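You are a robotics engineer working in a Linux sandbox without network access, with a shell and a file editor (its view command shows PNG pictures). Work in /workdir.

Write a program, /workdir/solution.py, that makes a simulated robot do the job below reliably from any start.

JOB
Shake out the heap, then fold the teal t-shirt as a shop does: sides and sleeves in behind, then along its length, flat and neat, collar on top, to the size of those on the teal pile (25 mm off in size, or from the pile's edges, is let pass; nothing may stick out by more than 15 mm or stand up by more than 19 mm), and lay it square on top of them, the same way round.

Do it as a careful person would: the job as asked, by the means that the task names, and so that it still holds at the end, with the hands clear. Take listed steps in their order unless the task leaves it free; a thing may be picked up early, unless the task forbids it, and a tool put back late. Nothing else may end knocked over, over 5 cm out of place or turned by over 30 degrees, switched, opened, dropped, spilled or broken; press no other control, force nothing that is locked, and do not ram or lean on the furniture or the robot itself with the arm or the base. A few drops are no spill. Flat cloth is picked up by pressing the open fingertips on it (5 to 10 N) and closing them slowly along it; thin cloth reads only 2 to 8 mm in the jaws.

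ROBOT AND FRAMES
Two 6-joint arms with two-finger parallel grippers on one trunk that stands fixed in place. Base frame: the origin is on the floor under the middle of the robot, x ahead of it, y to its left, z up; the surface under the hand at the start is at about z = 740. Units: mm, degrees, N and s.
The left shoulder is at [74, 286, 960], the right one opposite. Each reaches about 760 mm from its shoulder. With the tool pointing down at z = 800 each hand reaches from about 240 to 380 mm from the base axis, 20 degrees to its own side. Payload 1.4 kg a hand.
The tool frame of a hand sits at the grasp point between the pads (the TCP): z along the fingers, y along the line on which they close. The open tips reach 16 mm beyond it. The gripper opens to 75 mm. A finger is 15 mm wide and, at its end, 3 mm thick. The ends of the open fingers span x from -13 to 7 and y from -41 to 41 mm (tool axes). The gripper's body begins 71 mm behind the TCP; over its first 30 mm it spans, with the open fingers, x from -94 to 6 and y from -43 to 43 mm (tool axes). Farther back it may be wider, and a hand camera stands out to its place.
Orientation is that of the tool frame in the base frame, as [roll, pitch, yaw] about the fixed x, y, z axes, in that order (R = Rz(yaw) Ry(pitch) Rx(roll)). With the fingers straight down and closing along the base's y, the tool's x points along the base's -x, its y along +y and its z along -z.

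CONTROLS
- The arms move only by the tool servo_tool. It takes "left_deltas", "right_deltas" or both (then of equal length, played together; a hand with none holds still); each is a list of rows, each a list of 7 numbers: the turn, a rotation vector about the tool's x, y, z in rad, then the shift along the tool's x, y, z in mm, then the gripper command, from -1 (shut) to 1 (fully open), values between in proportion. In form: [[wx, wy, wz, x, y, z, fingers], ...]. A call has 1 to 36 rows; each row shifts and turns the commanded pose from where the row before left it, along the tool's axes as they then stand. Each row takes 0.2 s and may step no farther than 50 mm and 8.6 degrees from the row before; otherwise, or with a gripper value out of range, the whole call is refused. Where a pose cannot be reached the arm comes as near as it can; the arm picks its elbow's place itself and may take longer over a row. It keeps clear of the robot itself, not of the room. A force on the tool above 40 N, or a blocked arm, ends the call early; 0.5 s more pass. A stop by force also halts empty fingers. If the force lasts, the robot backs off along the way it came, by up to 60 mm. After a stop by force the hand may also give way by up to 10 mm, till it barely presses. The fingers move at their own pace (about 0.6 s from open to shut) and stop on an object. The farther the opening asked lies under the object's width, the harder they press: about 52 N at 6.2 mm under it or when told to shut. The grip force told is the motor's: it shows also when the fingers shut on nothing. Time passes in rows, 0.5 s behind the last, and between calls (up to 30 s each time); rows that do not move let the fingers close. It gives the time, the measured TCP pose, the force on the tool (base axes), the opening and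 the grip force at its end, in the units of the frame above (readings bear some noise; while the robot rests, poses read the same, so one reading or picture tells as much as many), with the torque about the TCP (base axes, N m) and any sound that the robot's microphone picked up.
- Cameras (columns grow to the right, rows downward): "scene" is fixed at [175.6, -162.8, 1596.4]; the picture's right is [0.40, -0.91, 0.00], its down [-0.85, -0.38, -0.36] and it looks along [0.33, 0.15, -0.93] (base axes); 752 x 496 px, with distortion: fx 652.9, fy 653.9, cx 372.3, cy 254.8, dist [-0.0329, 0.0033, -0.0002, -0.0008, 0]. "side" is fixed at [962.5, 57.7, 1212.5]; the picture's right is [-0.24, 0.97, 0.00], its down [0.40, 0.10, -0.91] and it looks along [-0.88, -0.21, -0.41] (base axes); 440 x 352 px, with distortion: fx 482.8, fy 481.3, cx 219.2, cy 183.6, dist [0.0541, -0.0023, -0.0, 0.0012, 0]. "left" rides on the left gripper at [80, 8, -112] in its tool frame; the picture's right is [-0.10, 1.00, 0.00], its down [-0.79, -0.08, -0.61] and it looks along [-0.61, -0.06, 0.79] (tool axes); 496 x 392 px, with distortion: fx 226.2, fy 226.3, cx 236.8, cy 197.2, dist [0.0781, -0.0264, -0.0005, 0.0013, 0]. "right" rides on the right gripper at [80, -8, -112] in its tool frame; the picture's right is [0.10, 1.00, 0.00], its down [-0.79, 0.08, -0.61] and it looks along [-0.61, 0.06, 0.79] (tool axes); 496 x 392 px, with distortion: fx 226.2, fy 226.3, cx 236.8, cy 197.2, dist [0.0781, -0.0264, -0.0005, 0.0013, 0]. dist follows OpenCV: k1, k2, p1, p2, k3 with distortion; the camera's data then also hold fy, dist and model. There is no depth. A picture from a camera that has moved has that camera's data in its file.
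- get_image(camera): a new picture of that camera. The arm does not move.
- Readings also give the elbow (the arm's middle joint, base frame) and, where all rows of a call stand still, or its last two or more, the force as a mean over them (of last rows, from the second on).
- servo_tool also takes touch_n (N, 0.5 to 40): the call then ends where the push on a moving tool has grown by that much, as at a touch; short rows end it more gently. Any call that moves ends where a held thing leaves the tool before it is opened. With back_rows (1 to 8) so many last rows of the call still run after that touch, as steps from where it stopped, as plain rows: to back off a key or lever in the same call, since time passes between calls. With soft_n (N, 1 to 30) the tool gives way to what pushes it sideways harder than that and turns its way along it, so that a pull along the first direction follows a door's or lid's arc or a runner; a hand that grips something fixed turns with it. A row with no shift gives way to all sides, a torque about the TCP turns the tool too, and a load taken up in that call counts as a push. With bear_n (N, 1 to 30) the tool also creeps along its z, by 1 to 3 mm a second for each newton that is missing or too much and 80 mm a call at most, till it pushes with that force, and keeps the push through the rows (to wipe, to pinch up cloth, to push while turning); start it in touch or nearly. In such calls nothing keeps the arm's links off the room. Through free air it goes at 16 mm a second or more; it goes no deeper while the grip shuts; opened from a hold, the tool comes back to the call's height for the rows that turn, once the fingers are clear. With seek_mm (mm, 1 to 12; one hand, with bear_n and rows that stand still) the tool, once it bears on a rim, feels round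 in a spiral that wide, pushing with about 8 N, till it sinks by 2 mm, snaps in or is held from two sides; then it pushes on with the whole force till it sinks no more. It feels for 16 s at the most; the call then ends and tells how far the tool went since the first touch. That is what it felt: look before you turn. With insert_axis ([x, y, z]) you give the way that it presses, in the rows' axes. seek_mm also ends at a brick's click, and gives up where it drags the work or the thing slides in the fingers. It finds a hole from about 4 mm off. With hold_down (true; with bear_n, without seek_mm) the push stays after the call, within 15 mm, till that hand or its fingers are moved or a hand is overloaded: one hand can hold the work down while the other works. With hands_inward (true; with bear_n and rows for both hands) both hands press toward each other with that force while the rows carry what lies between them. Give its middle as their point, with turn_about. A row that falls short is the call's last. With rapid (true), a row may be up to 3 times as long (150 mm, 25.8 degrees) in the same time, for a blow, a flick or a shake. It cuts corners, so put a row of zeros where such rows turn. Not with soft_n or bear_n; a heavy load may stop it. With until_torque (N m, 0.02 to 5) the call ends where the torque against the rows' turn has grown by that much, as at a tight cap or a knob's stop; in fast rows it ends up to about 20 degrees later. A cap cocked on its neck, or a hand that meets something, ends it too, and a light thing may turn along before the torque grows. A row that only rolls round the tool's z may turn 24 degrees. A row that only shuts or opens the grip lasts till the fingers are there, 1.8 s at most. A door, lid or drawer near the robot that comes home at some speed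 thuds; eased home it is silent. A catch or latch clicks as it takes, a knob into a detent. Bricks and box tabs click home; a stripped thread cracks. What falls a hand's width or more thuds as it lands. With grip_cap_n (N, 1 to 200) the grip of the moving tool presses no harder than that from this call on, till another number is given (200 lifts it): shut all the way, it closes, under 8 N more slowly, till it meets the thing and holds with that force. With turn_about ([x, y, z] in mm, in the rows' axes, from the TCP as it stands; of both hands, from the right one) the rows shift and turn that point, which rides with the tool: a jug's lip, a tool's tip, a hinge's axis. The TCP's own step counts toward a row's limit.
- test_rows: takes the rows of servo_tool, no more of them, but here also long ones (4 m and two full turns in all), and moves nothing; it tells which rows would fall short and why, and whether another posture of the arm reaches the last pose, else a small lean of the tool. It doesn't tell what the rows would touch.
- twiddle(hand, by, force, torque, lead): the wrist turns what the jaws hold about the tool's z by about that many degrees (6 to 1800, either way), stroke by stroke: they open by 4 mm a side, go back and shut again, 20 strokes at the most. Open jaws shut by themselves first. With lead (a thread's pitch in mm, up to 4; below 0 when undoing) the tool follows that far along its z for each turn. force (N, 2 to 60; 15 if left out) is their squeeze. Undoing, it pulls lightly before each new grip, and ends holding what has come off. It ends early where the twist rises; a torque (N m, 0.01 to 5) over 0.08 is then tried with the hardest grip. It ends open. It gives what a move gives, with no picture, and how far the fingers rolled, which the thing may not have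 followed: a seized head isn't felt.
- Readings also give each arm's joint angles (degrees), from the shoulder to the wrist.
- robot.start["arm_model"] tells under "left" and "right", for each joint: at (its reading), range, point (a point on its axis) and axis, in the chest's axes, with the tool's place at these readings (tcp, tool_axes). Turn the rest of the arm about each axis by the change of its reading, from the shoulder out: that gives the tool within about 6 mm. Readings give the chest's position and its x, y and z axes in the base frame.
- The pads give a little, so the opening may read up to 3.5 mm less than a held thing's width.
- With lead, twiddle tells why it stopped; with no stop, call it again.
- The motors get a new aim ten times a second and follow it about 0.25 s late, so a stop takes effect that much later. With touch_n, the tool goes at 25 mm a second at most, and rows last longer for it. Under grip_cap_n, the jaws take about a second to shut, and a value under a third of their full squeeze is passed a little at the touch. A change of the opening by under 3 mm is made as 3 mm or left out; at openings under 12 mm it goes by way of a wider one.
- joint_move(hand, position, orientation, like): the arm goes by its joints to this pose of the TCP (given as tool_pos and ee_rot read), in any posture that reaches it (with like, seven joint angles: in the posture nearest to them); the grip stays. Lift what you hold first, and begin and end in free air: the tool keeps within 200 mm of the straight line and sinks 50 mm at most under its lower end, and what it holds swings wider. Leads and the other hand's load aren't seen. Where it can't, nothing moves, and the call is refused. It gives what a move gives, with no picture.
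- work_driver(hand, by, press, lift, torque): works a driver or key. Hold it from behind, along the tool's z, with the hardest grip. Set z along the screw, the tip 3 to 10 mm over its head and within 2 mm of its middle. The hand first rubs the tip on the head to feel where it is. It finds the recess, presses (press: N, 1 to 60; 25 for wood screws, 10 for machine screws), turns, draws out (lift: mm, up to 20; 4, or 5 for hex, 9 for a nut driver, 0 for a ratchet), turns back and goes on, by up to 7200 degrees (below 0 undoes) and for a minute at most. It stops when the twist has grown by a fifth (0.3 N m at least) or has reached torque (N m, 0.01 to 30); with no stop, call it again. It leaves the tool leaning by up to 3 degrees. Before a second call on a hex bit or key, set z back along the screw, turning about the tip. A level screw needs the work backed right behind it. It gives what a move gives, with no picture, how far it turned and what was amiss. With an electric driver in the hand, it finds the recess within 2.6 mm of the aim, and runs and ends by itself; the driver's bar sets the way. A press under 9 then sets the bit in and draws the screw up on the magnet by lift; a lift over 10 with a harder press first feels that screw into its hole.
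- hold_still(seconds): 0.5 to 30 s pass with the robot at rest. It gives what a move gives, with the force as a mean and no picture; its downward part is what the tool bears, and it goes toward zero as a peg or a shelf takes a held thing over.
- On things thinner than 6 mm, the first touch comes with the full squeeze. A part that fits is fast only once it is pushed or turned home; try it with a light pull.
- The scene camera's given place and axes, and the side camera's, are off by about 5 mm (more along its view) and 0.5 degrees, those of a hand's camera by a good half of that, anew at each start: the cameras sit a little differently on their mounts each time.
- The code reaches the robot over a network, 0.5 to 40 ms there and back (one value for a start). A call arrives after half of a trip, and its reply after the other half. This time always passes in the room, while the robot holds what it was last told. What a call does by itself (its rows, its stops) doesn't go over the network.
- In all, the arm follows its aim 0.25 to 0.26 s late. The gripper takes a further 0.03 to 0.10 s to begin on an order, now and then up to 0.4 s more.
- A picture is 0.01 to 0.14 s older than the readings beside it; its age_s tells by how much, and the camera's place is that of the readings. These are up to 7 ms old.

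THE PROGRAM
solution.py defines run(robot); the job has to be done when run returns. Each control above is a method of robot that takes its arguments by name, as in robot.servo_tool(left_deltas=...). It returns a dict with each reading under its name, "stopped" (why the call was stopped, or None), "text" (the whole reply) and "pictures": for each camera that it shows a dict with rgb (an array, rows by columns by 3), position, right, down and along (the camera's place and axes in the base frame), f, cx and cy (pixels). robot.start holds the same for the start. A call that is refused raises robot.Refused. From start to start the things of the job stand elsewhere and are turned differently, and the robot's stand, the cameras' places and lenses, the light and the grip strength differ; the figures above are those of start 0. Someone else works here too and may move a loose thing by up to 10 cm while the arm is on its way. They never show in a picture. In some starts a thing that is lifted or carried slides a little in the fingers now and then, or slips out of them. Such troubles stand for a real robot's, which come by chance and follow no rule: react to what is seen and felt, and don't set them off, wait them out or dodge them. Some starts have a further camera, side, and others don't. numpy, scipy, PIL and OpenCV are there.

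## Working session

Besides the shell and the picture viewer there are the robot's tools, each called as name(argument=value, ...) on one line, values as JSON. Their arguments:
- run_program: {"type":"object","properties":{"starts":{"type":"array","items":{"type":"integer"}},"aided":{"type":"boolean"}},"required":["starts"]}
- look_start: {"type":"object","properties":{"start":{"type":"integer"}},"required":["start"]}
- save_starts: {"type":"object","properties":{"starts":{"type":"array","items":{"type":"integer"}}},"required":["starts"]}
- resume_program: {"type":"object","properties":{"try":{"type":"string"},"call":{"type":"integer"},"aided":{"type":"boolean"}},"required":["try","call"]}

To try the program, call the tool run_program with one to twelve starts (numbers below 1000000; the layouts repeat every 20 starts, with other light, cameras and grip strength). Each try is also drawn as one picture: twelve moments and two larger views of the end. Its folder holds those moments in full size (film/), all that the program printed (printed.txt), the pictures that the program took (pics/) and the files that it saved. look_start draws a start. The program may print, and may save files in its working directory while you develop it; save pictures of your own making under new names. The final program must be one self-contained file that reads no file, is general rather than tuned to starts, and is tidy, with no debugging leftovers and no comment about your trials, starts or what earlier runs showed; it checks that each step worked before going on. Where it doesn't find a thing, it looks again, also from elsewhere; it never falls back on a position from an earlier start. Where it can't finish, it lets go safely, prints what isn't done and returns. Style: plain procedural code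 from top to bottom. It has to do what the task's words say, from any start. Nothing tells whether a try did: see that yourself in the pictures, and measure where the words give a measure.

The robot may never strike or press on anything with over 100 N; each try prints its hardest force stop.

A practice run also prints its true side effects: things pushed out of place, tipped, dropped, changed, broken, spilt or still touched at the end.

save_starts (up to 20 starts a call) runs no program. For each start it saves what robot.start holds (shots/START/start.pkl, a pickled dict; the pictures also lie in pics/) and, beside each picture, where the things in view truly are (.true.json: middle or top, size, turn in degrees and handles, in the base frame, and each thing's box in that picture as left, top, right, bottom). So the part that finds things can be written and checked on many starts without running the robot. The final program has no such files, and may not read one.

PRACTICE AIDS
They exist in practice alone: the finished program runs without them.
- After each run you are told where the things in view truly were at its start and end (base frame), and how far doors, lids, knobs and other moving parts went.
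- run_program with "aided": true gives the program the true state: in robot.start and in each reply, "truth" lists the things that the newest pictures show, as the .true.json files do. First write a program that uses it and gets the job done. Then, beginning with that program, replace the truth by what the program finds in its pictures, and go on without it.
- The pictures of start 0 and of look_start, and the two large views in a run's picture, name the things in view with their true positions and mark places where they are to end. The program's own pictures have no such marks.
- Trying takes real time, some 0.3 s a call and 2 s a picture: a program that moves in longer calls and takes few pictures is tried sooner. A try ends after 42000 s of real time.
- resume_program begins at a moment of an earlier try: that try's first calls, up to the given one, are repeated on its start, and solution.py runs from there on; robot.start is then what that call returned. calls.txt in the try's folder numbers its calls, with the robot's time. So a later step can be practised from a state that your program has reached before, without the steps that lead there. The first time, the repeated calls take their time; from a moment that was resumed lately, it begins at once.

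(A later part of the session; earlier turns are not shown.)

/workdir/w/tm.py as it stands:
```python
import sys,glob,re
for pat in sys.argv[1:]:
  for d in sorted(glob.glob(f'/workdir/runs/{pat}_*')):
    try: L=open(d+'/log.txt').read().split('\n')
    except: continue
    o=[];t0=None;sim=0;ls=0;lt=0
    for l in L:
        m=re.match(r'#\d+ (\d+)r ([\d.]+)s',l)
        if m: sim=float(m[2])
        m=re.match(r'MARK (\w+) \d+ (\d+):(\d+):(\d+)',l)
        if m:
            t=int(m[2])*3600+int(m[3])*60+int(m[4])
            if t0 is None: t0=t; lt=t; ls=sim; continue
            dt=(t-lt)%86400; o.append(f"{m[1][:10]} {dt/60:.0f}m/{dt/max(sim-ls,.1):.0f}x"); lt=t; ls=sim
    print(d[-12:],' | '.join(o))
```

```bash
cd /workdir; cat w/parts/a_motion.py; cat w/build.py; cat w/buildlog.py; cat w/tail.txt
```

```text
import re
from contextlib import suppress
from itertools import islice

import cv2
import numpy as np
from scipy import ndimage
from scipy.optimize import least_squares
from scipy.spatial.transform import Rotation

TABLE_Z = 740.0
HANDS = ("left", "right")
SIDE = {"left": 1.0, "right": -1.0}
UP = np.array([0.0, 0.0, 1.0])

# Joint ranges that are used (turntable, shoulder, elbow, wrist pitch, wrist yaw, roll).
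JOINT_LOW = np.array([-100, -80, 27, -84, -80, -115.0])
JOINT_HIGH = np.array([100, 112, 160, 85, 80, 115.0])
REST = {"left": (-8, -10, 85, 75, 0, 0), "right": (0, -10, 85, 75, 0, 0)}

robot = None
aim = {}        # hand -> [position, rotation, grip], as last commanded
readings = {}   # the newest readings
rolls = dict.fromkeys(HANDS, 0.0)   # how far each hand is rolled about its fingers, camera inward
holding = set()   # the hands that hold cloth
adrift = set()   # the hands whose commanded pose is only roughly known
# How things truly stand against their readings. For a hand: the six joints' offsets (degrees) and the
# arm's shift (mm); then, for every camera, its turn (degrees) and shift (mm) on its mount.
errors = {"left": np.zeros(15), "right": np.zeros(15), "scene": np.zeros(6)}


class Trouble(Exception):
    """A step did not work; the hands let go and the job is looked at anew."""


# ---------------------------------------------------------------- arm geometry

def unit(degrees):
    return np.array([np.cos(np.radians(degrees)), np.sin(np.radians(degrees))])


def bearing(v):
    return np.degrees(np.arctan2(v[1], v[0]))


def wrap(degrees):
    return (degrees + 180) % 360 - 180


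def at_height(xy, z):
    return np.array([xy[0], xy[1], z], float)


def shoulder(hand):
    return np.array([60.0, 300.0 * SIDE[hand], 960.0])


def reach(hand, spot):
    return np.linalg.norm(spot - shoulder(hand)[:2], axis=-1)


def tool_axes(heading, tilt, roll=0):
    """Fingers down, swung up by tilt towards heading; but for a roll, the jaws close level and across it."""
    h, t = np.broadcast_arrays(np.radians(heading), np.radians(tilt))
    z = np.stack([np.sin(t) * np.cos(h), np.sin(t) * np.sin(h), -np.cos(t)], -1)
    y = np.stack([-np.sin(h), np.cos(h), np.zeros(h.shape)], -1)
    return np.stack([np.cross(y, z), y, z], -1) @ Rotation.from_euler("z", roll, degrees=True).as_matrix()


def joints_for(hand, position, axes):
    """Joint angles for one pose, or for a stack of poses."""
    x, z = axes[..., 0], axes[..., 2]
    wrist = position - 166.2 * z - 44.4 * x - shoulder(hand)
    turn = np.arctan2(wrist[..., 1], wrist[..., 0])
    out = np.stack([np.cos(turn), np.sin(turn), np.zeros(turn.shape)], -1)
    yaw = np.arcsin(np.clip((z * np.cross(UP, out)).sum(-1), -1, 1))
    pitch = (np.arctan2((z * out).sum(-1), z[..., 2]) + np.pi / 2) % (2 * np.pi) - np.pi / 2
    r = np.hypot(wrist[..., 0], wrist[..., 1]) - 20 - 74 * np.sin(pitch)
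    h = wrist[..., 2] - 74 * np.cos(pitch)
    bend = np.arccos(np.clip((r * r + h * h - 264 ** 2 - 252.3 ** 2) / (2 * 264 * 252.3), -1, 1))
    lift = np.arctan2(r, h) - np.arctan2(252.3 * np.sin(bend), 264 + 252.3 * np.cos(bend))
    elbow = bend + np.radians(13.76)
    x0 = np.cos(pitch)[..., None] * out - np.sin(pitch)[..., None] * UP
    roll = np.arctan2((x * np.cross(z, x0)).sum(-1), (x * x0).sum(-1))
    return np.degrees(np.stack([turn, lift, elbow, pitch - lift - elbow, yaw, roll], -1))


def pose_for(hand, joints):
    """The pose for one set of joint angles, or for a stack of them."""
    turn, lift, elbow, wrist_pitch, yaw, roll = np.split(np.radians(joints), 6, -1)
    out = np.cos(turn) * (1, 0, 0) + np.sin(turn) * (0, 1, 0)
    pitch = lift + elbow + wrist_pitch
    upper, fore, last, x0 = (np.sin(a) * out + np.cos(a) * UP
                             for a in (lift, lift + elbow - np.radians(13.76), pitch, pitch + np.pi / 2))
    wrist = shoulder(hand) + 20 * out + 264 * upper + 252.3 * fore + 74 * last
    z = np.cos(yaw) * last + np.sin(yaw) * np.cross(UP, out)
    x = np.cos(roll) * x0 + np.sin(roll) * np.cross(z, x0)
    return wrist + 166.2 * z + 44.4 * x, np.stack([x, np.cross(z, x), z], -1)


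def arm_shift(hand, error):
    """The arms are set up so that the joints' offsets do not move a hand that points down straight ahead."""
    ahead = np.array([0, 20, 108, 52, 0, 0.0])
    return error[6:9] + pose_for(hand, ahead)[0] - pose_for(hand, ahead + error[:6])[0]


def true_pose(hand, joints, error=None):
    error = errors[hand] if error is None else error
    position, axes = pose_for(hand, joints + error[:6])
    return position + arm_shift(hand, error), axes


def true_joints(hand, position, axes):
    """The joint readings at which the tool truly has this pose."""
    return joints_for(hand, position - arm_shift(hand, errors[hand]), axes) - errors[hand][:6]


# ---------------------------------------------------------------- moving

def measured(hand):
    return np.array(readings[hand + "_tool_pos"], float)


def adopt_measured(hand, most=np.inf):
    """Takes the measured pose for the commanded one, which has strayed by so many mm at most."""
    stray = measured(hand) - aim[hand][0]
    aim[hand][0] = aim[hand][0] + stray * min(1, most / (np.linalg.norm(stray) + 1e-6))
    aim[hand][1] = Rotation.from_euler("xyz", readings[hand + "_ee_rot"], degrees=True).as_matrix()
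    adrift.add(hand)


def play(poses, grip=None):
    """Runs the hands through their poses, one a row, and checks that they got there."""
    done = 0
    while done < len(next(iter(poses.values()))):
        deltas = {}
        for hand, path in poses.items():
            rows = []
            for position, axes in path[done:done + 36]:
                last_position, last_axes, last_grip = aim[hand]
                aim[hand] = [position, axes, last_grip if grip is None or hand in holding else grip]
                rows.append([*Rotation.from_matrix(last_axes.T @ axes).as_rotvec(),
                             *(last_axes.T @ (position - last_position)), aim[hand][2]])
            deltas[hand + "_deltas"] = np.array(rows, float).tolist()
        steps = np.vstack(list(deltas.values()))
        rapid = bool(np.linalg.norm(steps[:, 3:6], axis=1).max() > 49
                     or np.linalg.norm(steps[:, :3], axis=1).max() > np.radians(8.4))
        reply = robot.servo_tool(rapid=rapid, **deltas)
        readings.update(reply)
        short = re.findall(r"(\w+) hand out of reach\D*(\d+).*?short by (\d+)", reply["text"])
        done += int(short[0][1]) if short else len(rows)   # a row that falls short is the call's last
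        for hand, path in poses.items():
            aim[hand][:2] = path[done - 1]
        missed = max(np.linalg.norm(measured(hand) - aim[hand][0]) for hand in poses)
        for hand, _, distance in short:
            adopt_measured(hand, int(distance))
        if reply["stopped"] or missed > (40 if short else 100):
            for hand in poses:
                adopt_measured(hand)
            raise Trouble(reply["stopped"] or "an arm fell short of its aim")
        for hand in sorted(holding):
            if readings[hand + "_grip_width"] < 0.5:
                holding.discard(hand)
                raise Trouble(f"the {hand} hand has lost the cloth")


def sweep(routes, pace=100, grip=None, rest=0):
    """Moves the hands together through lists of joint angles, at most pace mm a row."""
    current = {hand: joints_for(hand, *aim[hand][:2]) for hand in routes}
    poses = {hand: [] for hand in routes}
    for leg in zip(*routes.values()):
        goal = dict(zip(routes, np.array(leg, float)))
        count = 1
        for hand in routes:
            samples = [pose_for(hand, q) for q in np.linspace(current[hand], goal[hand], 7)]
            for (p0, r0), (p1, r1) in zip(samples, samples[1:]):
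                turn = np.degrees(Rotation.from_matrix(r0.T @ r1).magnitude())
                count = max(count, int(np.ceil(6 * max(np.linalg.norm(p1 - p0) / pace, turn / 20))))
        for hand in routes:
            poses[hand] += [pose_for(hand, q) for q in np.linspace(current[hand], goal[hand], count + 1)[1:]]
        current = goal
    play({hand: path + path[-1:] * rest for hand, path in poses.items()}, grip)


def set_anew(hands):
    """Takes empty hands whose commanded pose has strayed to where they rest, on a way that the robot picks."""
    for hand in sorted(adrift.intersection(hands)):
        position, axes = pose_for(hand, REST[hand])
        readings.update(robot.joint_move(hand=hand, position=position.tolist(),
                                         orientation=Rotation.from_matrix(axes).as_euler("xyz", degrees=True).tolist()))
        aim[hand][:2] = position, axes
        adrift.discard(hand)
        if readings["stopped"]:
            adopt_measured(hand)
            raise Trouble(readings["stopped"])


def go_to_rest(hands, via=None):
    """Takes empty hands to where they rest."""
    sweep({hand: [via[hand], REST[hand]] if via else [REST[hand]] for hand in hands})
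    set_anew(hands)
"""build.py [out]: joins the parts into one file without the debugging lines"""
import re,sys,glob,ast
out=sys.argv[1] if len(sys.argv)>1 else '/workdir/solution.py'
T=[]
for f in sorted(glob.glob('/workdir/w/parts/?_*.py')):
    L=[l for l in open(f).read().split('\n') if not re.match(r'''from \w_\w+ import \*|\s*devrun\.|\s*print\(["']\w+["'],''',l)]
    T.append('\n'.join(L).strip('\n'))
s=open('/workdir/w/head.txt').read()+'\n\n\n'.join(T)+'\n'; open(out,'w').write(s); tree=ast.parse(s)
names=[n.id for n in ast.walk(tree) if isinstance(n,ast.Name) and isinstance(n.ctx,ast.Load)]
for n in ast.walk(tree):
    if isinstance(n,ast.FunctionDef):
        if n.name not in names and n.name!='run': print('unused def',n.name)
        ld={m.id for m in ast.walk(n) if isinstance(m,ast.Name) and isinstance(m.ctx,ast.Load)}
        for v in {m.id for m in ast.walk(n) if isinstance(m,ast.Name) and isinstance(m.ctx,ast.Store)}|{a.arg for a in n.args.args}:
            if v not in ld and v not in('_','robot'): print('unused',v,'in',n.name)
for n in tree.body:
    if isinstance(n,ast.Assign):
        for m in ast.walk(n.targets[0]):
            if isinstance(m,ast.Name) and m.id not in names: print('unused const',m.id)
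print(len(s.split('\n')),'lines; longest',max(map(len,s.split('\n'))))
"""buildlog.py LIMIT: one self-contained file that keeps the logging"""
import re,sys,glob,ast
T=['\n'.join(l for l in open(f).read().split('\n') if not re.match(r'from \w_\w+ import \*',l)).strip('\n') for f in sorted(glob.glob('/workdir/w/parts/?_*.py'))]
s=open('/workdir/w/head.txt').read()+'\n\n\n'.join(T)+'\n'+open('/workdir/w/tail.txt').read().replace('LIMIT',sys.argv[1])
ast.parse(s); open(sys.argv[2] if len(sys.argv)>2 else '/workdir/solution.py','w').write(s)


# ---------------------------------------------------------------- logging while it is being developed
import os, pickle, sys, time, traceback
np.set_printoptions(precision=1, suppress=True, linewidth=200, legacy='1.25')
KEEP = ('rgb', 'position', 'right', 'down', 'along', 'f', 'fy', 'cx', 'cy', 'dist', 'camera', 'joints')
T0 = time.time()


class Tap:
    def __init__(s, r):
        s.r, s.start, s.Refused, s.n = r, r.start, r.Refused, 0

    def __getattr__(s, name):
        def call(**k):
            t0 = time.time(); r = getattr(s.r, name)(**k); s.n += 1
            if 'time_s' in r and name != 'get_image':
                n = len(k.get('left_deltas') or k.get('right_deltas') or [])
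                o = f"#{s.n} {time.time() - t0:.0f}r {r['time_s']}s {n}{'R' if k.get('rapid') else ''} {r['stopped'] or ''}"
                for h in HANDS:
                    if h + '_deltas' in k or name != 'servo_tool':
                        p = np.array(r[h + '_tool_pos']); g = lambda v: ','.join('%.0f' % x for x in v)
                        o += f" |{h[0]} {g(p)} e{g(p - aim[h][0])} F{g(r[h + '_contact_force'])} w{r[h + '_grip_width']}"
                for l in r['text'].split('\n'):
                    if 'out of reach' in l or 'leant' in l or 'sound' in l or 'heard' in l:
                        o += '\n   !! ' + l[:250]
                print(o, flush=True)
            return r
        return call


class devrun:
    def mark(tag):
        print('MARK', tag, robot.n, time.strftime('%H:%M:%S'))
        pickle.dump(dict(aim=aim, world=world, errors=errors, holding=holding, rolls=rolls, n=robot.n, truth={},
                         readings={k: v for k, v in readings.items() if k != 'pictures'}), open(f'st/{robot.n}.pkl', 'wb'))

    def snap(cams=()):
        for cam in cams:
            with suppress(robot.Refused):
                cv2.imwrite(f'snap_{robot.n + 1:03d}_{cam}.png', robot.get_image(camera=cam)['pictures'][cam]['rgb'][..., ::-1])

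    def keep(P, tag='PEEK'):
        pickle.dump(([{k: p[k] for k in KEEP} for p in P], dict(world), dict(errors), {}), open(f'look_{robot.n:03d}.pkl', 'wb'))
        print(tag, robot.n)
        return P

    def judge():
        pass


def profile():
    P = []
    try:
        for dx, dy, hd in ((-150, 260, -55), (20, 290, -85)):
            routes = {}
            for h in HANDS:
                tip = at_height(placed((dx, dy * SIDE[h]), world['pile']), 815)
                routes[h] = postures(h, [tip + (0, 0, 120), tip], [(hd * SIDE[h], 50, 0)] * 2, 0.5)
            sweep(routes, grip=1, rest=1); P += [take_picture(h) for h in HANDS]
    except Trouble as e:
        print('profile', e)
    retire(HANDS); devrun.keep(P); devrun.snap(('side', 'scene'))


look0, peek0, shake_out0, pat_flat0, run0 = look, peek, shake_out, pat_flat, run
look = lambda *a: devrun.keep(look0(*a), 'LOOK')
peek = lambda *a: devrun.keep(peek0(*a))


def shake_out(middle):
    assert time.time() - T0 < LIMIT * 60, 'dev limit'
    return shake_out0(middle)


def pat_flat():
    pat_flat0(); profile()


def run(r):
    sys.stdout = open('log.txt', 'w'); os.makedirs('st', exist_ok=True)
    try:
        run0(Tap(r)); print('END', time.strftime('%H:%M:%S'))
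    except Exception:
        traceback.print_exc(file=sys.stdout)
    sys.stdout.flush()
```

```bash
cd /workdir; cat w/parts/b_see.py; ls /tmp/t*.py; free -m; nproc
```

```text
from a_motion import *
# ---------------------------------------------------------------- outlines on the table

TABLE_SIZE = (800.0, 1400.0)
BOARD_SIZE = (392.0, 322.0)
PILE_SIZE = (372.0, 286.0)
PILE_SIDES = np.array([(130, 143), (-180, 143), (-180, -143), (130, -143)], float)   # its straight edges
PILE_Z = TABLE_Z + 47
# Landmarks: their size, the layer of a picture that shows their edge, its height and its least step.
TABLE = {"table": (TABLE_SIZE, "light", TABLE_Z, 0.12)}
BOARD = {"board": (BOARD_SIZE, "wood", TABLE_Z + 5, 0.35)}

# The map of the table top: cell size, and the place of every cell.
CELL = 2.5
MAP_ORIGIN = np.array([50.0, -1000.0])
MAP_XY = MAP_ORIGIN + CELL * np.moveaxis(np.mgrid[:440, :640], 0, -1)


def rectangle(length, width):
    return np.array([(-1, -1), (1, -1), (1, 1), (-1, 1), (-1, -1)]) * (length / 2, width / 2)


def turned(points, degrees):
    c, s = unit(degrees)
    return np.asarray(points, float) @ np.array([[c, s], [-s, c]])


def placed(points, pose):
    """From a thing's own frame to the base frame; pose is x, y and turn."""
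    return turned(points, pose[2]) + pose[:2]


def local(points, pose):
    return turned(np.asarray(points, float) - pose[:2], -pose[2])


def inside(points, pose, size, margin=0):
    return (np.abs(local(points, pose)) < np.array(size) / 2 - margin).all(-1)


def beads(corners, spacing):
    """Points along a counter-clockwise line of corners, and their outward normals."""
    points, normals = [], []
    for a, b in zip(corners[:-1], corners[1:]):
        length = np.linalg.norm(b - a)
        count = max(1, round(length / spacing))
        points += [a + (b - a) * (k + 0.5) / count for k in range(count)]
        normals += [turned((b - a) / length, -90)] * count
    return np.array(points), np.array(normals)


def on_map(field, points):
    cells = (np.asarray(points, float) - MAP_ORIGIN) / CELL
    return ndimage.map_coordinates(np.asarray(field, np.float32), np.moveaxis(cells, -1, 0).reshape(2, -1),
                                   order=1).reshape(cells.shape[:-1])


def slopes_of(field, band):
    """The field's gradient on a map of half the size, smoothed over band mm; nan counts as no slope."""
    slopes = np.gradient(cv2.GaussianBlur(np.asarray(field, np.float32), (5, 5), 1)[::2, ::2])
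    return np.array([cv2.GaussianBlur(np.nan_to_num(slope), (0, 0), band / CELL / 2) for slope in slopes])


def best_poses(slopes, points, normals, turns):
    """For each turn, the place where a field falls off most across the outline; best first."""
    shape = (384, 480)
    spectra = np.fft.rfft2(slopes, shape)
    found = []
    for turn in turns:
        cells = np.round(turned(points, turn) / (2 * CELL)).astype(int) % shape
        kernel = np.zeros((2, *shape), np.float32)
        np.add.at(kernel, (slice(None), *cells.T), -turned(normals, turn).T)
        score = np.fft.irfft2((spectra * np.fft.rfft2(kernel).conj()).sum(0), shape)
        score = score[:slopes.shape[1], :slopes.shape[2]]
        cell = np.unravel_index(score.argmax(), score.shape)
        found.append((score[cell], np.array([*(MAP_ORIGIN + 2 * CELL * np.array(cell)), turn])))
    return [pose for _, pose in sorted(found, key=lambda item: -item[0])]


def edge_offsets(value_at, points, normals, reach, least, most=np.inf):
    """How far along each normal the value falls most steeply, down to most under its peak; nan where it does not."""
    steps = np.arange(-reach - 4, reach + 4.01, 1.0)
    values = value_at(points[:, None] + normals[:, None] * steps[:, None])
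    values = np.maximum(values, np.fmax.reduce(values, axis=1, keepdims=True) - most)
    falls = ndimage.gaussian_filter1d(values[:, :-8] - values[:, 8:], 1.5, axis=1)
    best = np.nan_to_num(falls).argmax(1)
    sure = (falls[np.arange(len(best)), best] > least) & (best > 0) & (best < falls.shape[1] - 1)
    return np.where(sure, steps[best + 4], np.nan)


def settle(field, points, normals, pose, reaches=(25, 12, 8)):
    """Draws an outline onto the field's edge; gives the pose and what is left at each point."""
    def offsets(reach):
        return edge_offsets(lambda p: on_map(field, p), placed(points, pose), turned(normals, pose[2]), reach, 0.3)

    pose = np.array(pose, float)
    for reach in reaches:
        off = offsets(reach)
        sure = np.isfinite(off)
        if sure.sum() < 5:
            break
        across = turned(normals[sure], pose[2])
        goal = placed(points[sure], pose) + across * off[sure, None]
        pose = pose + least_squares(
            lambda step: np.r_[((placed(points[sure], pose + step) - goal) * across).sum(1), 0.05 * step],
            np.zeros(3), loss="cauchy", f_scale=reach / 3).x
    return pose, offsets(30)


# ---------------------------------------------------------------- seeing

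# Two postures of both arms; their four pictures cover the part of the table that is in reach.
VIEWS = ({"left": (2, 25, 79, 71, -43, -100), "right": (52, -2, 91, 74, -28, -106)},
         {"left": (-55, 3, 69, 79, 37, 110), "right": (-16, 24, 60, 82, -24, -110)})
# Lower views, like the stances of the work, that serve to calibrate the arms: left x, y, heading, tilt.
NEAR_VIEWS = ((300, 300, 0, 0), (600, 300, 0, 30), (300, 200, 60, 0), (350, 330, -70, 0))
# What the shut gripper hides of its own camera's picture, in focal lengths from the centre.
GRIPPER_SHADOW = np.array([(-0.08, -0.22), (0.08, -0.22), (0.38, 0.22), (0.44, 0.41), (0.86, 0.45),
                           (0.86, 1.5), (-0.86, 1.5), (-0.86, 0.45), (-0.44, 0.41), (-0.38, 0.22)])
BEAM = (160.0, 440.0, 900.0)   # how far the robot's own beam reaches ahead, sideways and up

# How large each part of a camera's error is likely to be.
HAND_SPREAD = np.array([0.5, 0.5, 0.5, 3.5, 1.5, 3.5, 2.5, 2.5, 2.5, 0.3, 0.3, 0.3, 2, 2, 2.5])
SPREAD = {"left": HAND_SPREAD, "right": HAND_SPREAD, "scene": np.array([0.35, 0.35, 0.35, 3.5, 3.5, 3.5])}

world = dict.fromkeys(("table", "board", "pile"), np.zeros(3))   # the poses of things, as last seen


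def prepare(picture, camera, joints=None):
    """Adds to a picture its brightness, tealness and woodness, and how far each pixel is from its rims."""
    rgb = picture["rgb"].astype(np.float32)
    clear = np.ones(rgb.shape[:2], np.uint8)
    if camera in HANDS:
        shadow = GRIPPER_SHADOW * picture["f"] + (picture["cx"], picture["cy"])
        cv2.fillPoly(clear, [shadow.round().astype(np.int32)], 0)
    bright, spread = rgb.mean(2), np.ptp(rgb, axis=2)
    plain = (clear > 0) & (spread < 0.35 * bright)
    white = np.median(rgb[plain & (bright >= np.percentile(bright[plain], 60))], axis=0)
    red, green, blue = np.moveaxis(cv2.GaussianBlur(rgb / white, (0, 0), 0.6), -1, 0)
    light = np.log((red + green + blue) / 3 + 0.05)
    teal = np.clip((np.minimum(green, 1.15 * blue) - red) / (green + red + 0.08) / 0.27, 0, 1)
    return {**picture, "camera": camera, "joints": joints,
            "colour": np.dstack([red, green, blue]),
            "light": light, "teal": teal,
            "cloth": np.where((teal < 0.4) & (light < -1.1), np.float32("nan"), teal),
            "wood": np.clip((red - blue) / (red + blue + 0.15) / 0.27, 0, 1),
            "clear": cv2.distanceTransform(np.pad(clear, 1), cv2.DIST_L2, 3)[1:-1, 1:-1]}


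def eye(picture, error=None):
    """True place and axes of the camera that took a picture."""
    camera = picture["camera"]
    error = errors[camera] if error is None else error
    place, axes = np.array(picture["position"]), np.array([picture["right"], picture["down"], picture["along"]]).T
    if camera in HANDS:
        read_tool, read_axes = pose_for(camera, picture["joints"])
        true_tool, true_axes = true_pose(camera, picture["joints"], error)
        turn = true_axes @ read_axes.T
        place, axes = true_tool + turn @ (place - read_tool), turn @ axes
    return place + axes @ error[-3:], axes @ cv2.Rodrigues(np.radians(error[-6:-3]))[0]


def in_picture(picture, layer, points, z, error=None):
    """A layer of the picture at points of a level plane; nan where these are not in view."""
    place, axes = eye(picture, error)
    rays = (points - place[:2]) @ axes[:2] + (z - place[2]) * axes[2]
    x, y = np.moveaxis(np.clip(rays[..., :2] / np.maximum(rays[..., 2:], 1), -1.4, 1.4), -1, 0)
    k1, k2, p1, p2, k3 = picture["dist"]
    r2 = x * x + y * y
    scale = 1 + k1 * r2 + k2 * r2 ** 2 + k3 * r2 ** 3
    u = (picture["f"] * (x * scale + 2 * p1 * x * y + p2 * (r2 + 2 * x * x)) + picture["cx"]).astype(np.float32)
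    v = (picture["fy"] * (y * scale + p1 * (r2 + 2 * y * y) + 2 * p2 * x * y) + picture["cy"]).astype(np.float32)
    passing = place[:2] + (points - place[:2]) * (place[2] - BEAM[2]) / (place[2] - z)
    hidden = (np.minimum(passing, points)[..., 0] < BEAM[0]) & (np.abs(passing[..., 1]) < BEAM[1])
    values = cv2.remap(picture[layer], u, v, cv2.INTER_LINEAR)
    values[hidden | (r2 > 1.95) | (cv2.remap(picture["clear"], u, v, cv2.INTER_LINEAR) < 2)] = np.nan
    return values


def chart(pictures, layer, z, past_pile=False):
    """Maps a layer at height z, each cell mostly from the picture that sees it best; nan where none does."""
    total, weights = 0, 0
    for picture in pictures:
        place, _ = eye(picture)
        slant = np.linalg.norm(MAP_XY - place[:2], axis=-1) / (place[2] - z)
        margin = np.nan_to_num(in_picture(picture, "clear", MAP_XY, z))
        values = in_picture(picture, layer, MAP_XY, z)
        weight = np.minimum(margin / 15, 1) ** 2 / (0.4 + slant ** 2) ** 4
        if past_pile:
            for height in (z, PILE_Z):
                passing = place[:2] + (MAP_XY - place[:2]) * (place[2] - height) / (place[2] - z)
                weight *= ~inside(passing, world["board"], BOARD_SIZE, -5)
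        weight = (weight[..., None] if values.ndim == 3 else weight) * np.isfinite(values)
        total, weights = total + weight * np.nan_to_num(values), weights + weight
    return (total / np.where(weights > 1e-8, weights, np.nan)).astype(np.float32)


def sightings(picture, landmarks, reach):
    """Rays to where a picture shows the landmarks' edges, with the points of the edges that they belong to."""
    place, axes = eye(picture)
    for name, (size, layer, z, least) in landmarks.items():
        points, normals = beads(rectangle(*size), 12)
        where, across = placed(points, world[name]), turned(normals, world[name][2])
        most = 0.3 if name == "table" and reach > 15 else np.inf   # beyond the table there are stronger edges
        off = edge_offsets(lambda p: in_picture(picture, layer, p, z), where, across, reach, least, most)
        rays = np.c_[where + across * off[:, None], np.full(len(off), z)] - place
        pixel = np.maximum((rays ** 2).sum(1) / (place[2] - z) / 230, 1.2)
        shaded = (normals[:, 0] > 0.5) & (name == "table")   # the wall's shadow blurs the far edge
        sure = pixel < 9
        yield name, z, rays[sure] @ axes, points[sure], normals[sure], (pixel + 12 * shaded)[sure]


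def align(pictures, landmarks, reaches, cameras=()):
    """Adjusts the landmarks' poses, and these cameras' errors, till all pictures agree on the landmarks' edges.

    Gives the number of sightings that then agree."""
    unknowns = {**{camera: errors[camera] for camera in cameras}, **{name: world[name] for name in landmarks}}
    state = np.concatenate(list(unknowns.values()))
    cuts = np.cumsum([len(value) for value in unknowns.values()])[:-1]
    prior = np.diag(np.concatenate([SPREAD[camera] ** -2 for camera in cameras] + [np.zeros(3 * len(landmarks))]))

    def misfit(values):
        trial, terms = dict(zip(unknowns, np.split(values, cuts))), []
        for picture, edges in zip(pictures, seen):
            place, axes = eye(picture, trial.get(picture["camera"]))
            for name, z, rays, points, normals, pixel in edges:
                rays = rays @ axes.T
                hits = place[:2] + rays[:, :2] * (z - place[2]) / rays[:, 2:]
                terms.append(((local(hits, trial[name]) - points) * normals).sum(1) / pixel)
        return np.concatenate(terms)

    for reach in reaches:
        seen = [list(sightings(picture, landmarks, reach)) for picture in pictures]
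        off = misfit(state)
        slopes = np.array([misfit(state + nudge) - off for nudge in 0.01 * np.eye(len(state))]).T / 0.01
        step = np.zeros(len(state))
        for tolerance in np.geomspace(reach / 3, max(0.5, reach / 12), 12):
            weighted = slopes.T * 0.3 / tolerance ** 2 / (1 + ((off + slopes @ step) / tolerance) ** 2)
            step = -np.linalg.solve(weighted @ slopes + prior + 1e-3 * np.eye(len(state)),
                                    weighted @ off + prior @ state)
        state = state + step
        for name, value in zip(unknowns, np.split(state, cuts)):
            (errors if name in errors else world)[name] = value
    return np.sum(np.abs(misfit(state)) < 1)


def best_wrist(pictures, landmarks):
    """Tries all likely offsets of a wrist and gives those that show the landmarks' edges best."""
    trials = np.mgrid[-9:9.1:1, -4:4.1:1, -10:10.1:1.25].reshape(3, -1).T @ np.eye(3, len(HAND_SPREAD), 3)
    oddness = ((trials / HAND_SPREAD) ** 2).sum(1)
    trials, score = trials[oddness < 10], -oddness[oddness < 10] / 4
    for name, (size, layer, z, least) in landmarks.items():
        points, normals = beads(rectangle(*size), 25)
        where, across = placed(points, world[name]), turned(normals, world[name][2])
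        line = where[:, None] + across[:, None] * np.array([-35, -12, 12])[:, None]
        for index, trial in enumerate(trials):
            for picture in pictures:
                deep, inside, outside = in_picture(picture, layer, line, z, trial).T
                score[index] += np.nansum(np.clip((inside - outside) / least, 0, 2) * (deep > outside))
    return trials[score.argmax()]


def calibrate(high, low, nudge):
    """Finds the table, the board, and how the arms and cameras truly stand; gives the share of the edges that agree."""
    errors.update({camera: 0 * error for camera, error in errors.items()})
    slopes = sum(slopes_of(in_picture(picture, "light", MAP_XY, TABLE_Z), 20) for picture in high)
    world["table"] = best_poses(slopes, *beads(rectangle(*TABLE_SIZE), 20), range(-30, 31, 2))[0] + nudge
    align(high, TABLE, (80, 60, 40, 20), errors)
    slopes = sum(slopes_of(in_picture(picture, "teal", MAP_XY, PILE_Z), 15) for picture in high)
    world["board"] = best_poses(slopes, *beads(rectangle(*PILE_SIZE), 10), range(-44, 45, 2))[0]
    align(high, TABLE | BOARD, (35, 20), errors)
    for hand in HANDS:
        errors[hand] = best_wrist([picture for picture in high if picture["camera"] == hand], TABLE | BOARD)
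    agreeing = align(high + low, TABLE | BOARD, (30, 25, 20, 12, 8, 6, 6), errors)
    return agreeing / sum(len(edge[2]) for picture in high + low for edge in sightings(picture, TABLE | BOARD, 30))


def find_board(pictures):
    """Finds the board, and the pile that lies loose on it: its top is what is teal in all pictures."""
    wood = np.where(inside(MAP_XY, world["table"], TABLE_SIZE, -40), chart(pictures, "wood", TABLE_Z + 5), np.nan)
    world["board"] = best_poses(slopes_of(wood, 5), *beads(rectangle(*BOARD_SIZE), 10), range(-44, 45, 2))[0]
    align(pictures, BOARD, (15, 8, 6))
    top = np.fmin.reduce([in_picture(picture, "teal", MAP_XY, PILE_Z - 9) for picture in pictures])
    world["pile"], _ = settle(top, *beads(PILE_SIDES, 8), world["board"], (70, 40, 20, 10))


def take_picture(camera):
    joints = joints_for(camera, *aim[camera][:2]) if camera in HANDS else None
    return prepare(robot.get_image(camera=camera)["pictures"][camera], camera, joints)


def look(hands=HANDS):
    """Pictures of the table from above, by the cameras of these empty hands."""
    pictures = []
    for view in VIEWS:
        sweep({hand: [view[hand]] for hand in hands}, grip=-1, rest=1)
        pictures += [take_picture(hand) for hand in hands]
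    go_to_rest(hands)
    return pictures


def find_bearings():
    """Looks from above and from nearby, and calibrates by what is seen."""
    high, low = [take_picture("scene")] + look(), []
    for x, y, heading, tilt in NEAR_VIEWS:
        sweep({hand: [joints_for(hand, np.array([x, y * SIDE[hand], 940.0]), tool_axes(heading * SIDE[hand], tilt))]
               for hand in HANDS}, rest=1)
        low += [take_picture(hand) for hand in HANDS]
    go_to_rest(HANDS)
    nudges = ((0, 0, 0), (35, 0, 0), (-35, 0, 0), (0, 35, 0), (0, -35, 0))
    if not any(calibrate(high, low, nudge) > 0.83 for nudge in nudges):
        raise Trouble("the table and the pile are not seen clearly")
    find_board(high[1:])
/tmp/t.py
/tmp/t10.py
/tmp/t11.py
/tmp/t12.py
/tmp/t13.py
/tmp/t2.py
/tmp/t3.py
/tmp/t4.py
/tmp/t5.py
/tmp/t6.py
/tmp/t7.py
/tmp/t8.py
/tmp/t9.py
               total        used        free      shared  buff/cache   available
Mem:            3984         390        3290          13         558        3594
Swap:              0           0           0
2
```

```bash
cd /workdir; ls runs | tail -20; for d in runs/09[23]*; do echo == $d; grep -E '^(take_|make_|fold_|swing_|push_|stack|pat_|check_|put_|find_|Not done|END|Assert)' $d/log.txt; grep -E '^#' $d/log.txt | tail -1 | cut -c1-60; done; python3 w/tm.py 093
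```

```text
088_start220
089_start224
089_start232
090_start249
090_start251
091_start243
091_start254
092_start176
092_start261
092_start267
092_start274
092_start278
092_start282
093_start300
093_start304
093_start306
093_start308
093_start309
093_start311
093_start313
== runs/092_start176
check_pile: the shirt does not lie square on the pile
check_pile: the shirt does not lie square on the pile
check_pile: the shirt does not lie square on the pile
check_pile: the shirt does not lie square on the pile
AssertionError: dev limit
#1025 42r 1170.5s 9  |r 425,-612,1161 e-0,-1,-8 F-3,3,-5 w4.
== runs/092_start261
check_pile: the shirt does not lie square on the pile
check_pile: the shirt does not lie square on the pile
take_shoulders: the left hand cannot reach [692. 312. 870.]
AssertionError: dev limit
#628 75r 735.0s 1  |r 713,-400,764 e34,-6,52 F3,-0,5 w3.2
== runs/092_start267
END 05:43:35
#501 2r 587.3s 8R  |l 335,261,1112 e1,-1,1 F2,1,2 w0.0 |r 33
== runs/092_start274
END 05:31:33
#506 4r 571.5s 8R  |l 335,261,1113 e1,-1,2 F1,-1,2 w0.0 |r 3
== runs/092_start278
check_pile: the shirt does not lie square on the pile
check_pile: the shirt does not lie square on the pile
push_away: the shirt is not folded neatly to the size of the pile
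check_pile: the shirt does not lie square on the pile
check_pile: the shirt does not lie square on the pile
AssertionError: dev limit
#1136 31r 1314.8s 9  |r 403,-617,1158 e-2,-1,-8 F3,-2,3 w4.3
== runs/092_start282
END 05:32:01
#479 3r 550.5s 8R  |l 334,262,1111 e0,1,-1 F1,0,2 w0.0 |r 33
== runs/093_start300
stack: the shirt is not folded neatly to the size of the pile
stack: the shirt is not folded neatly to the size of the pile
END 09:52:35
#910 2r 1115.2s 8R  |l 336,262,1112 e2,1,0 F2,0,3 w0.0 |r 33
== runs/093_start304
END 08:29:18
#486 3r 541.0s 8R  |l 335,262,1112 e1,0,1 F0,-1,3 w0.0 |r 33
== runs/093_start306
END 08:26:59
#487 3r 551.2s 8R  |l 334,261,1111 e-0,-0,0 F2,-0,2 w0.0 |r 
== runs/093_start308
END 08:26:58
#483 3r 547.4s 8R  |l 337,261,1110 e2,-0,-2 F1,-0,1 w0.0 |r 
== runs/093_start309
END 08:28:50
#494 3r 547.8s 8R  |l 334,261,1112 e0,-0,1 F2,-0,2 w0.0 |r 3
== runs/093_start311
END 08:23:27
#484 3r 530.8s 8R  |l 334,261,1112 e-0,-0,1 F0,-1,0 w0.0 |r 
== runs/093_start313
make_room: the board would not slide to its place
END 08:36:29
#722 3r 838.1s 8R  |l 335,260,1113 e1,-1,2 F1,-0,2 w0.0 |r 3
093_start300 make_room 1m/1x | take_heap 1m/3x | take_shoul 13m/13x | take_one_s 7m/13x | fold_first 2m/8x | fold_secon 4m/8x | swing_roun 3m/8x | fold_lengt 16m/22x | push_away 11m/16x | make_room 1m/2x | take_heap 3m/9x | take_shoul 55m/11x | take_one_s 6m/11x | fold_first 3m/9x | fold_secon 3m/6x | swing_roun 2m/5x | fold_lengt 9m/12x | push_away 5m/9x | stack 11m/5x | pat_flat 2m/6x | check_pile 0m/2x | put_board_ 5m/4x
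093_start304 make_room 1m/1x | take_heap 1m/4x | take_shoul 12m/13x | take_one_s 7m/13x | fold_first 2m/8x | fold_secon 4m/8x | swing_roun 3m/10x | fold_lengt 20m/23x | push_away 8m/14x | stack 11m/5x | pat_flat 2m/6x | check_pile 0m/2x | put_board_ 7m/5x
093_start306 make_room 1m/1x | take_heap 2m/7x | take_shoul 12m/12x | take_one_s 6m/12x | fold_first 3m/8x | fold_secon 4m/9x | swing_roun 3m/10x | fold_lengt 18m/22x | push_away 8m/14x | stack 11m/5x | pat_flat 2m/6x | check_pile 0m/2x | put_board_ 5m/4x
093_start308 make_room 1m/1x | take_heap 1m/5x | take_shoul 12m/12x | take_one_s 6m/12x | fold_first 3m/9x | fold_secon 3m/6x | swing_roun 3m/10x | fold_lengt 15m/21x | push_away 12m/17x | stack 11m/5x | pat_flat 2m/6x | check_pile 0m/1x | put_board_ 7m/5x
093_start309 make_room 1m/1x | take_heap 1m/4x | take_shoul 13m/13x | take_one_s 6m/12x | fold_first 3m/9x | fold_secon 3m/6x | swing_roun 3m/9x | fold_lengt 21m/23x | push_away 8m/14x | stack 11m/5x | pat_flat 2m/7x | check_pile 0m/1x | put_board_ 6m/5x
093_start311 make_room 1m/1x | take_heap 1m/4x | take_shoul 10m/12x | take_one_s 5m/12x | fold_first 3m/9x | fold_secon 3m/6x | swing_roun 2m/5x | fold_lengt 16m/22x | push_away 11m/17x | stack 11m/5x | pat_flat 3m/7x | check_pile 0m/2x | put_board_ 6m/5x
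093_start313 make_room 7m/1x | take_heap 2m/6x | take_shoul 10m/11x | take_one_s 6m/11x | fold_first 5m/15x | fold_secon 6m/12x | swing_roun 3m/9x | fold_lengt 16m/21x | push_away 8m/11x | stack 11m/4x | pat_flat 2m/6x | check_pile 0m/2x | put_board_ 10m/6x
```

```bash
cd /workdir; cat w/pm.py; cat w/ft.py; cat /tmp/t9.py /tmp/t10.py /tmp/t12.py /tmp/t13.py; ls runs/093_start304 | head -80; ls runs/093_start304/pics | head -60; cat w/head.txt
```

```text
"""size of the shirt on the pile by the scene camera: min-area rectangle; bare pile for comparison"""
from vl import *
import re,types,d_shirt
d_shirt.devrun=types.SimpleNamespace(keep=lambda *a:0)
for d in sorted(glob.glob(f'/workdir/runs/{sys.argv[1]}_*')):
    L=open(d+'/log.txt').read()
    if 'MARK pat_flat' not in L: continue
    st=int(re.findall(r'MARK stack (\d+)',L)[-1]); pf=int(re.findall(r'MARK pat_flat (\d+)',L)[-1]); a=int(re.findall(r'LOOK (\d+)\n(?:.*\n){0,2}follow',L)[-1])
    sn=sorted(int(f[-13:-10]) for f in glob.glob(d+'/snap_*_scene.png'))
    p0=next(P[0] for f in sorted(glob.glob(d+'/look_*.pkl')) for P in [pickle.load(open(f,'rb'))[0]] if P[0]['camera']=='scene')
    S=pickle.load(open(f'{d}/st/{st}.pkl','rb')); world.update(S['world']); errors.update(S['errors']); pile=world['pile']
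    g=np.moveaxis(np.mgrid[-225:226,-190:191],0,-1).astype(float)
    for i,n in enumerate((min(n for n in sn if n>a),*(n for n in sn if st<n<=pf))):
        p=prepare({**p0,'rgb':cv2.imread(f'{d}/snap_{n:03d}_scene.png')[...,::-1]},'scene'); z=PILE_Z+(12 if i else -8)
        m=np.where(g[...,0]>140,in_picture(p,'teal',placed(g,pile),z-(10 if i else 0)),in_picture(p,'teal',placed(g,pile),z))>0.6
        lab,_=ndimage.label(ndimage.binary_opening(m,iterations=2)); m=lab==1+np.bincount(lab.ravel())[1:].argmax(); q=g[m]
        t=min(np.arange(-12,12.1,.5),key=lambda t:np.ptp(turned(q[::3],-t),axis=0).prod())
        print(d[-3:],n,'size',np.ptp(turned(q,-t),axis=0).round(),'turn',t,'beyond far,left,near,right',np.r_[q.max(0),-q.min(0)]-(186,143,186,143),'print',d_shirt.find_print([p],d_shirt.moved(pile,(64,0))-(0,0,90),PILE_Z-(0 if i else 22)))
"""ft.py state 'code': run code on the fake robot"""
import sys,pickle,types; sys.path[:0]=['/workdir/w','/workdir/w/parts']
import fake, devrun
from d_shirt import *
import d_shirt as d
def setup(st):
    global r
    S=pickle.load(open(f'/workdir/runs/{st}.pkl','rb')); world.update(S['world']); errors.update(S['errors'])
    r=fake.Fake(); devrun.setall('robot',r); readings.update(r.start); devrun.MODS[2].devrun=d.devrun=types.SimpleNamespace(judge=lambda:0,keep=lambda *a:0,snap=lambda *a:print({h:(tip_of(h),joints_for(h,*aim[h][:2])) for h in HANDS}))
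    for h in HANDS: aim[h]=[measured(h),None,1.0]; adopt_measured(h); adrift.clear()
def pics(f):
    P,W,E,T=pickle.load(open(f'/workdir/runs/{f}.pkl','rb')); return [prepare(p,p['camera'],p['joints']) for p in P]
if __name__=='__main__': setup(sys.argv[1]); exec(sys.argv[2])
import glob,re,c_hands,sc
d.devrun.keep=lambda *a:0; d.devrun.judge=lambda:d.devrun.snap(); V=1
d.devrun.snap=lambda *a:V and print('   ',*[(tip_of(h),np.array(stance(h))) for h in HANDS])
def setw(f): W,E=pickle.load(open(f'runs/{f}.pkl','rb'))[1:3]; world.update(W); errors.update(E); holding.clear(); d.look=lambda *a:pics(f)
for a,b in (('089_start224/look_274','089_start224/look_342'),('089_start232/look_289','089_start232/look_392'),('083_start165/look_240','083_start165/look_283')):
    setw(a); d.move_board=lambda g,*a:(print(g),setw(b)); stack(); print('pat'); pat_flat()
setw('089_start224/look_044'); find_board(d.look()); take_heap(); d.devrun.snap()
import glob,re,c_hands
d.devrun.keep=lambda *a:0; d.devrun.judge=lambda:d.devrun.snap(); V=1
d.devrun.snap=lambda *a:V and print('   ',*[(tip_of(h),np.array(stance(h))) for h in HANDS])
def setw(f): W,E=pickle.load(open(f'runs/{f}.pkl','rb'))[1:3]; world.update(W); errors.update(E); holding.clear(); d.look=lambda *a:pics(f)
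oc=d.carry
def cc(paths,*a,**k):
    oc(paths,*a,**k); print('     carry',*[(h,tip_of(h),np.array(stance(h)),joints_for(h,*aim[h][:2])) for h in paths])
d.carry=cc
for a in ('092_start176/look_138','092_start261/look_145','092_start267/look_160','092_start274/look_146','092_start278/look_232','092_start282/look_136'):
    print(a); setw(a); rolls.update(left=0,right=0)
    try: fold_second_side()
    except Trouble as t: print('TROUBLE',t); holding.clear(); retire(HANDS)
import c_hands
d.devrun.keep=lambda *a:0; d.devrun.snap=lambda *a:0
def setw(f): W,E=pickle.load(open(f'runs/{f}.pkl','rb'))[1:3]; world.update(W); errors.update(E); d.peek=d.look=lambda *a:pics(f)
class Stop(Exception): pass
for s,a,b in ((176,92,115),(176,587,609),(261,92,122),(261,592,0),(267,114,137),(274,98,122),(278,185,209),(278,681,704),(282,90,113)):
    print('==',s,a); setup('077_start130/st/116'); d.devrun.snap=lambda *a:0; holding.clear(); rolls.update(left=0,right=0); setw(f'092_start{s}/look_{a:03d}'); n=[0]
    def so(m):
        n[0]+=1
        if n[0]>1: raise Stop
        holding.update(HANDS); r.L=770; return hold_up(m,630,550)
    d.shake_out=so; d.heap_on_table=lambda:cloth_on_table(d.look())[1]; holding.add('right')
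    try:
        take_shoulders(); r.L=410; setw(f'092_start{s}/look_{b:03d}'); take_one_side(); r.L=610; fold_first_side()
    except Stop: print('  swapped')
import c_hands
def setw(f): W,E=pickle.load(open(f'runs/{f}.pkl','rb'))[1:3]; world.update(W); errors.update(E); d.peek=d.look=lambda *a:pics(f)
sk=c_hands.skim
def skim2(*a):
    print(a, stance(a[0]), joints_for(a[0],*aim[a[0]][:2]))
    try: sk(*a)
    except Trouble as t: print('T',t); raise
c_hands.skim=skim2
for v in range(5):
  setup('077_start130/st/116'); setw('093_start313/look_083'); print('vain',v)
  try: push_board(*next(islice(pushes_in_reach(world["board"],np.array([405,-599,0.])),v,None)))
  except Exception as e: print(e)
calls.txt
film
film.png
log.txt
look_013.pkl
look_047.pkl
look_056.pkl
look_070.pkl
look_091.pkl
look_114.pkl
look_138.pkl
look_159.pkl
look_176.pkl
look_201.pkl
look_205.pkl
look_209.pkl
look_216.pkl
look_228.pkl
look_272.pkl
look_295.pkl
look_318.pkl
look_339.pkl
look_346.pkl
look_407.pkl
look_418.pkl
look_443.pkl
look_466.pkl
look_486.pkl
pics
printed.txt
snap_145_side.png
snap_146_scene.png
snap_189_side.png
snap_190_scene.png
snap_192_side.png
snap_193_scene.png
snap_195_side.png
snap_196_scene.png
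snap_198_side.png
snap_199_scene.png
snap_203_side.png
snap_204_scene.png
snap_207_side.png
snap_208_scene.png
snap_211_side.png
snap_212_scene.png
snap_214_side.png
snap_215_scene.png
snap_233_side.png
snap_234_scene.png
snap_236_side.png
snap_237_scene.png
snap_240_side.png
snap_241_scene.png
snap_243_side.png
snap_244_scene.png
snap_247_side.png
snap_248_scene.png
snap_251_side.png
snap_252_scene.png
snap_255_side.png
snap_256_scene.png
snap_258_side.png
snap_259_scene.png
snap_261_side.png
snap_262_scene.png
snap_351_side.png
snap_352_scene.png
snap_354_side.png
snap_355_scene.png
snap_358_side.png
snap_359_scene.png
snap_361_side.png
snap_362_scene.png
snap_364_side.png
snap_365_scene.png
snap_367_side.png
snap_368_scene.png
snap_370_side.png
snap_371_scene.png
000_left.json
000_left.png
000_right.json
000_right.png
000_scene.json
000_scene.png
000_side.json
000_side.png
004_scene.json
004_scene.png
006_left.json
006_left.png
007_right.json
007_right.png
010_left.json
010_left.png
011_right.json
011_right.png
016_left.json
016_left.png
017_right.json
017_right.png
020_left.json
020_left.png
021_right.json
021_right.png
023_left.json
023_left.png
024_right.json
024_right.png
026_left.json
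026_left.png
027_right.json
027_right.png
047_left.json
047_left.png
048_right.json
048_right.png
051_left.json
051_left.png
052_right.json
052_right.png
057_left.json
057_left.png
058_right.json
058_right.png
060_left.json
060_left.png
061_right.json
061_right.png
066_scene.json
066_scene.png
080_left.json
080_left.png
082_left.json
082_left.png
105_right.json
105_right.png
108_right.json
108_right.png
"""Shakes out a heaped t-shirt, folds it as a shop does and lays it on the pile.

The cameras first find the table and the pile, and by them how the soft arms truly stand. The pile's board is slid
aside. The shirt is shaken and regripped till it hangs by its shoulders, laid on its face with one side folded in, and
the other side is turned over. The chest is rolled over the hem. The board is brought before the folded shirt, which
is drawn up onto the pile and patted flat, and then the board is slid back to where it stood.
"""
```

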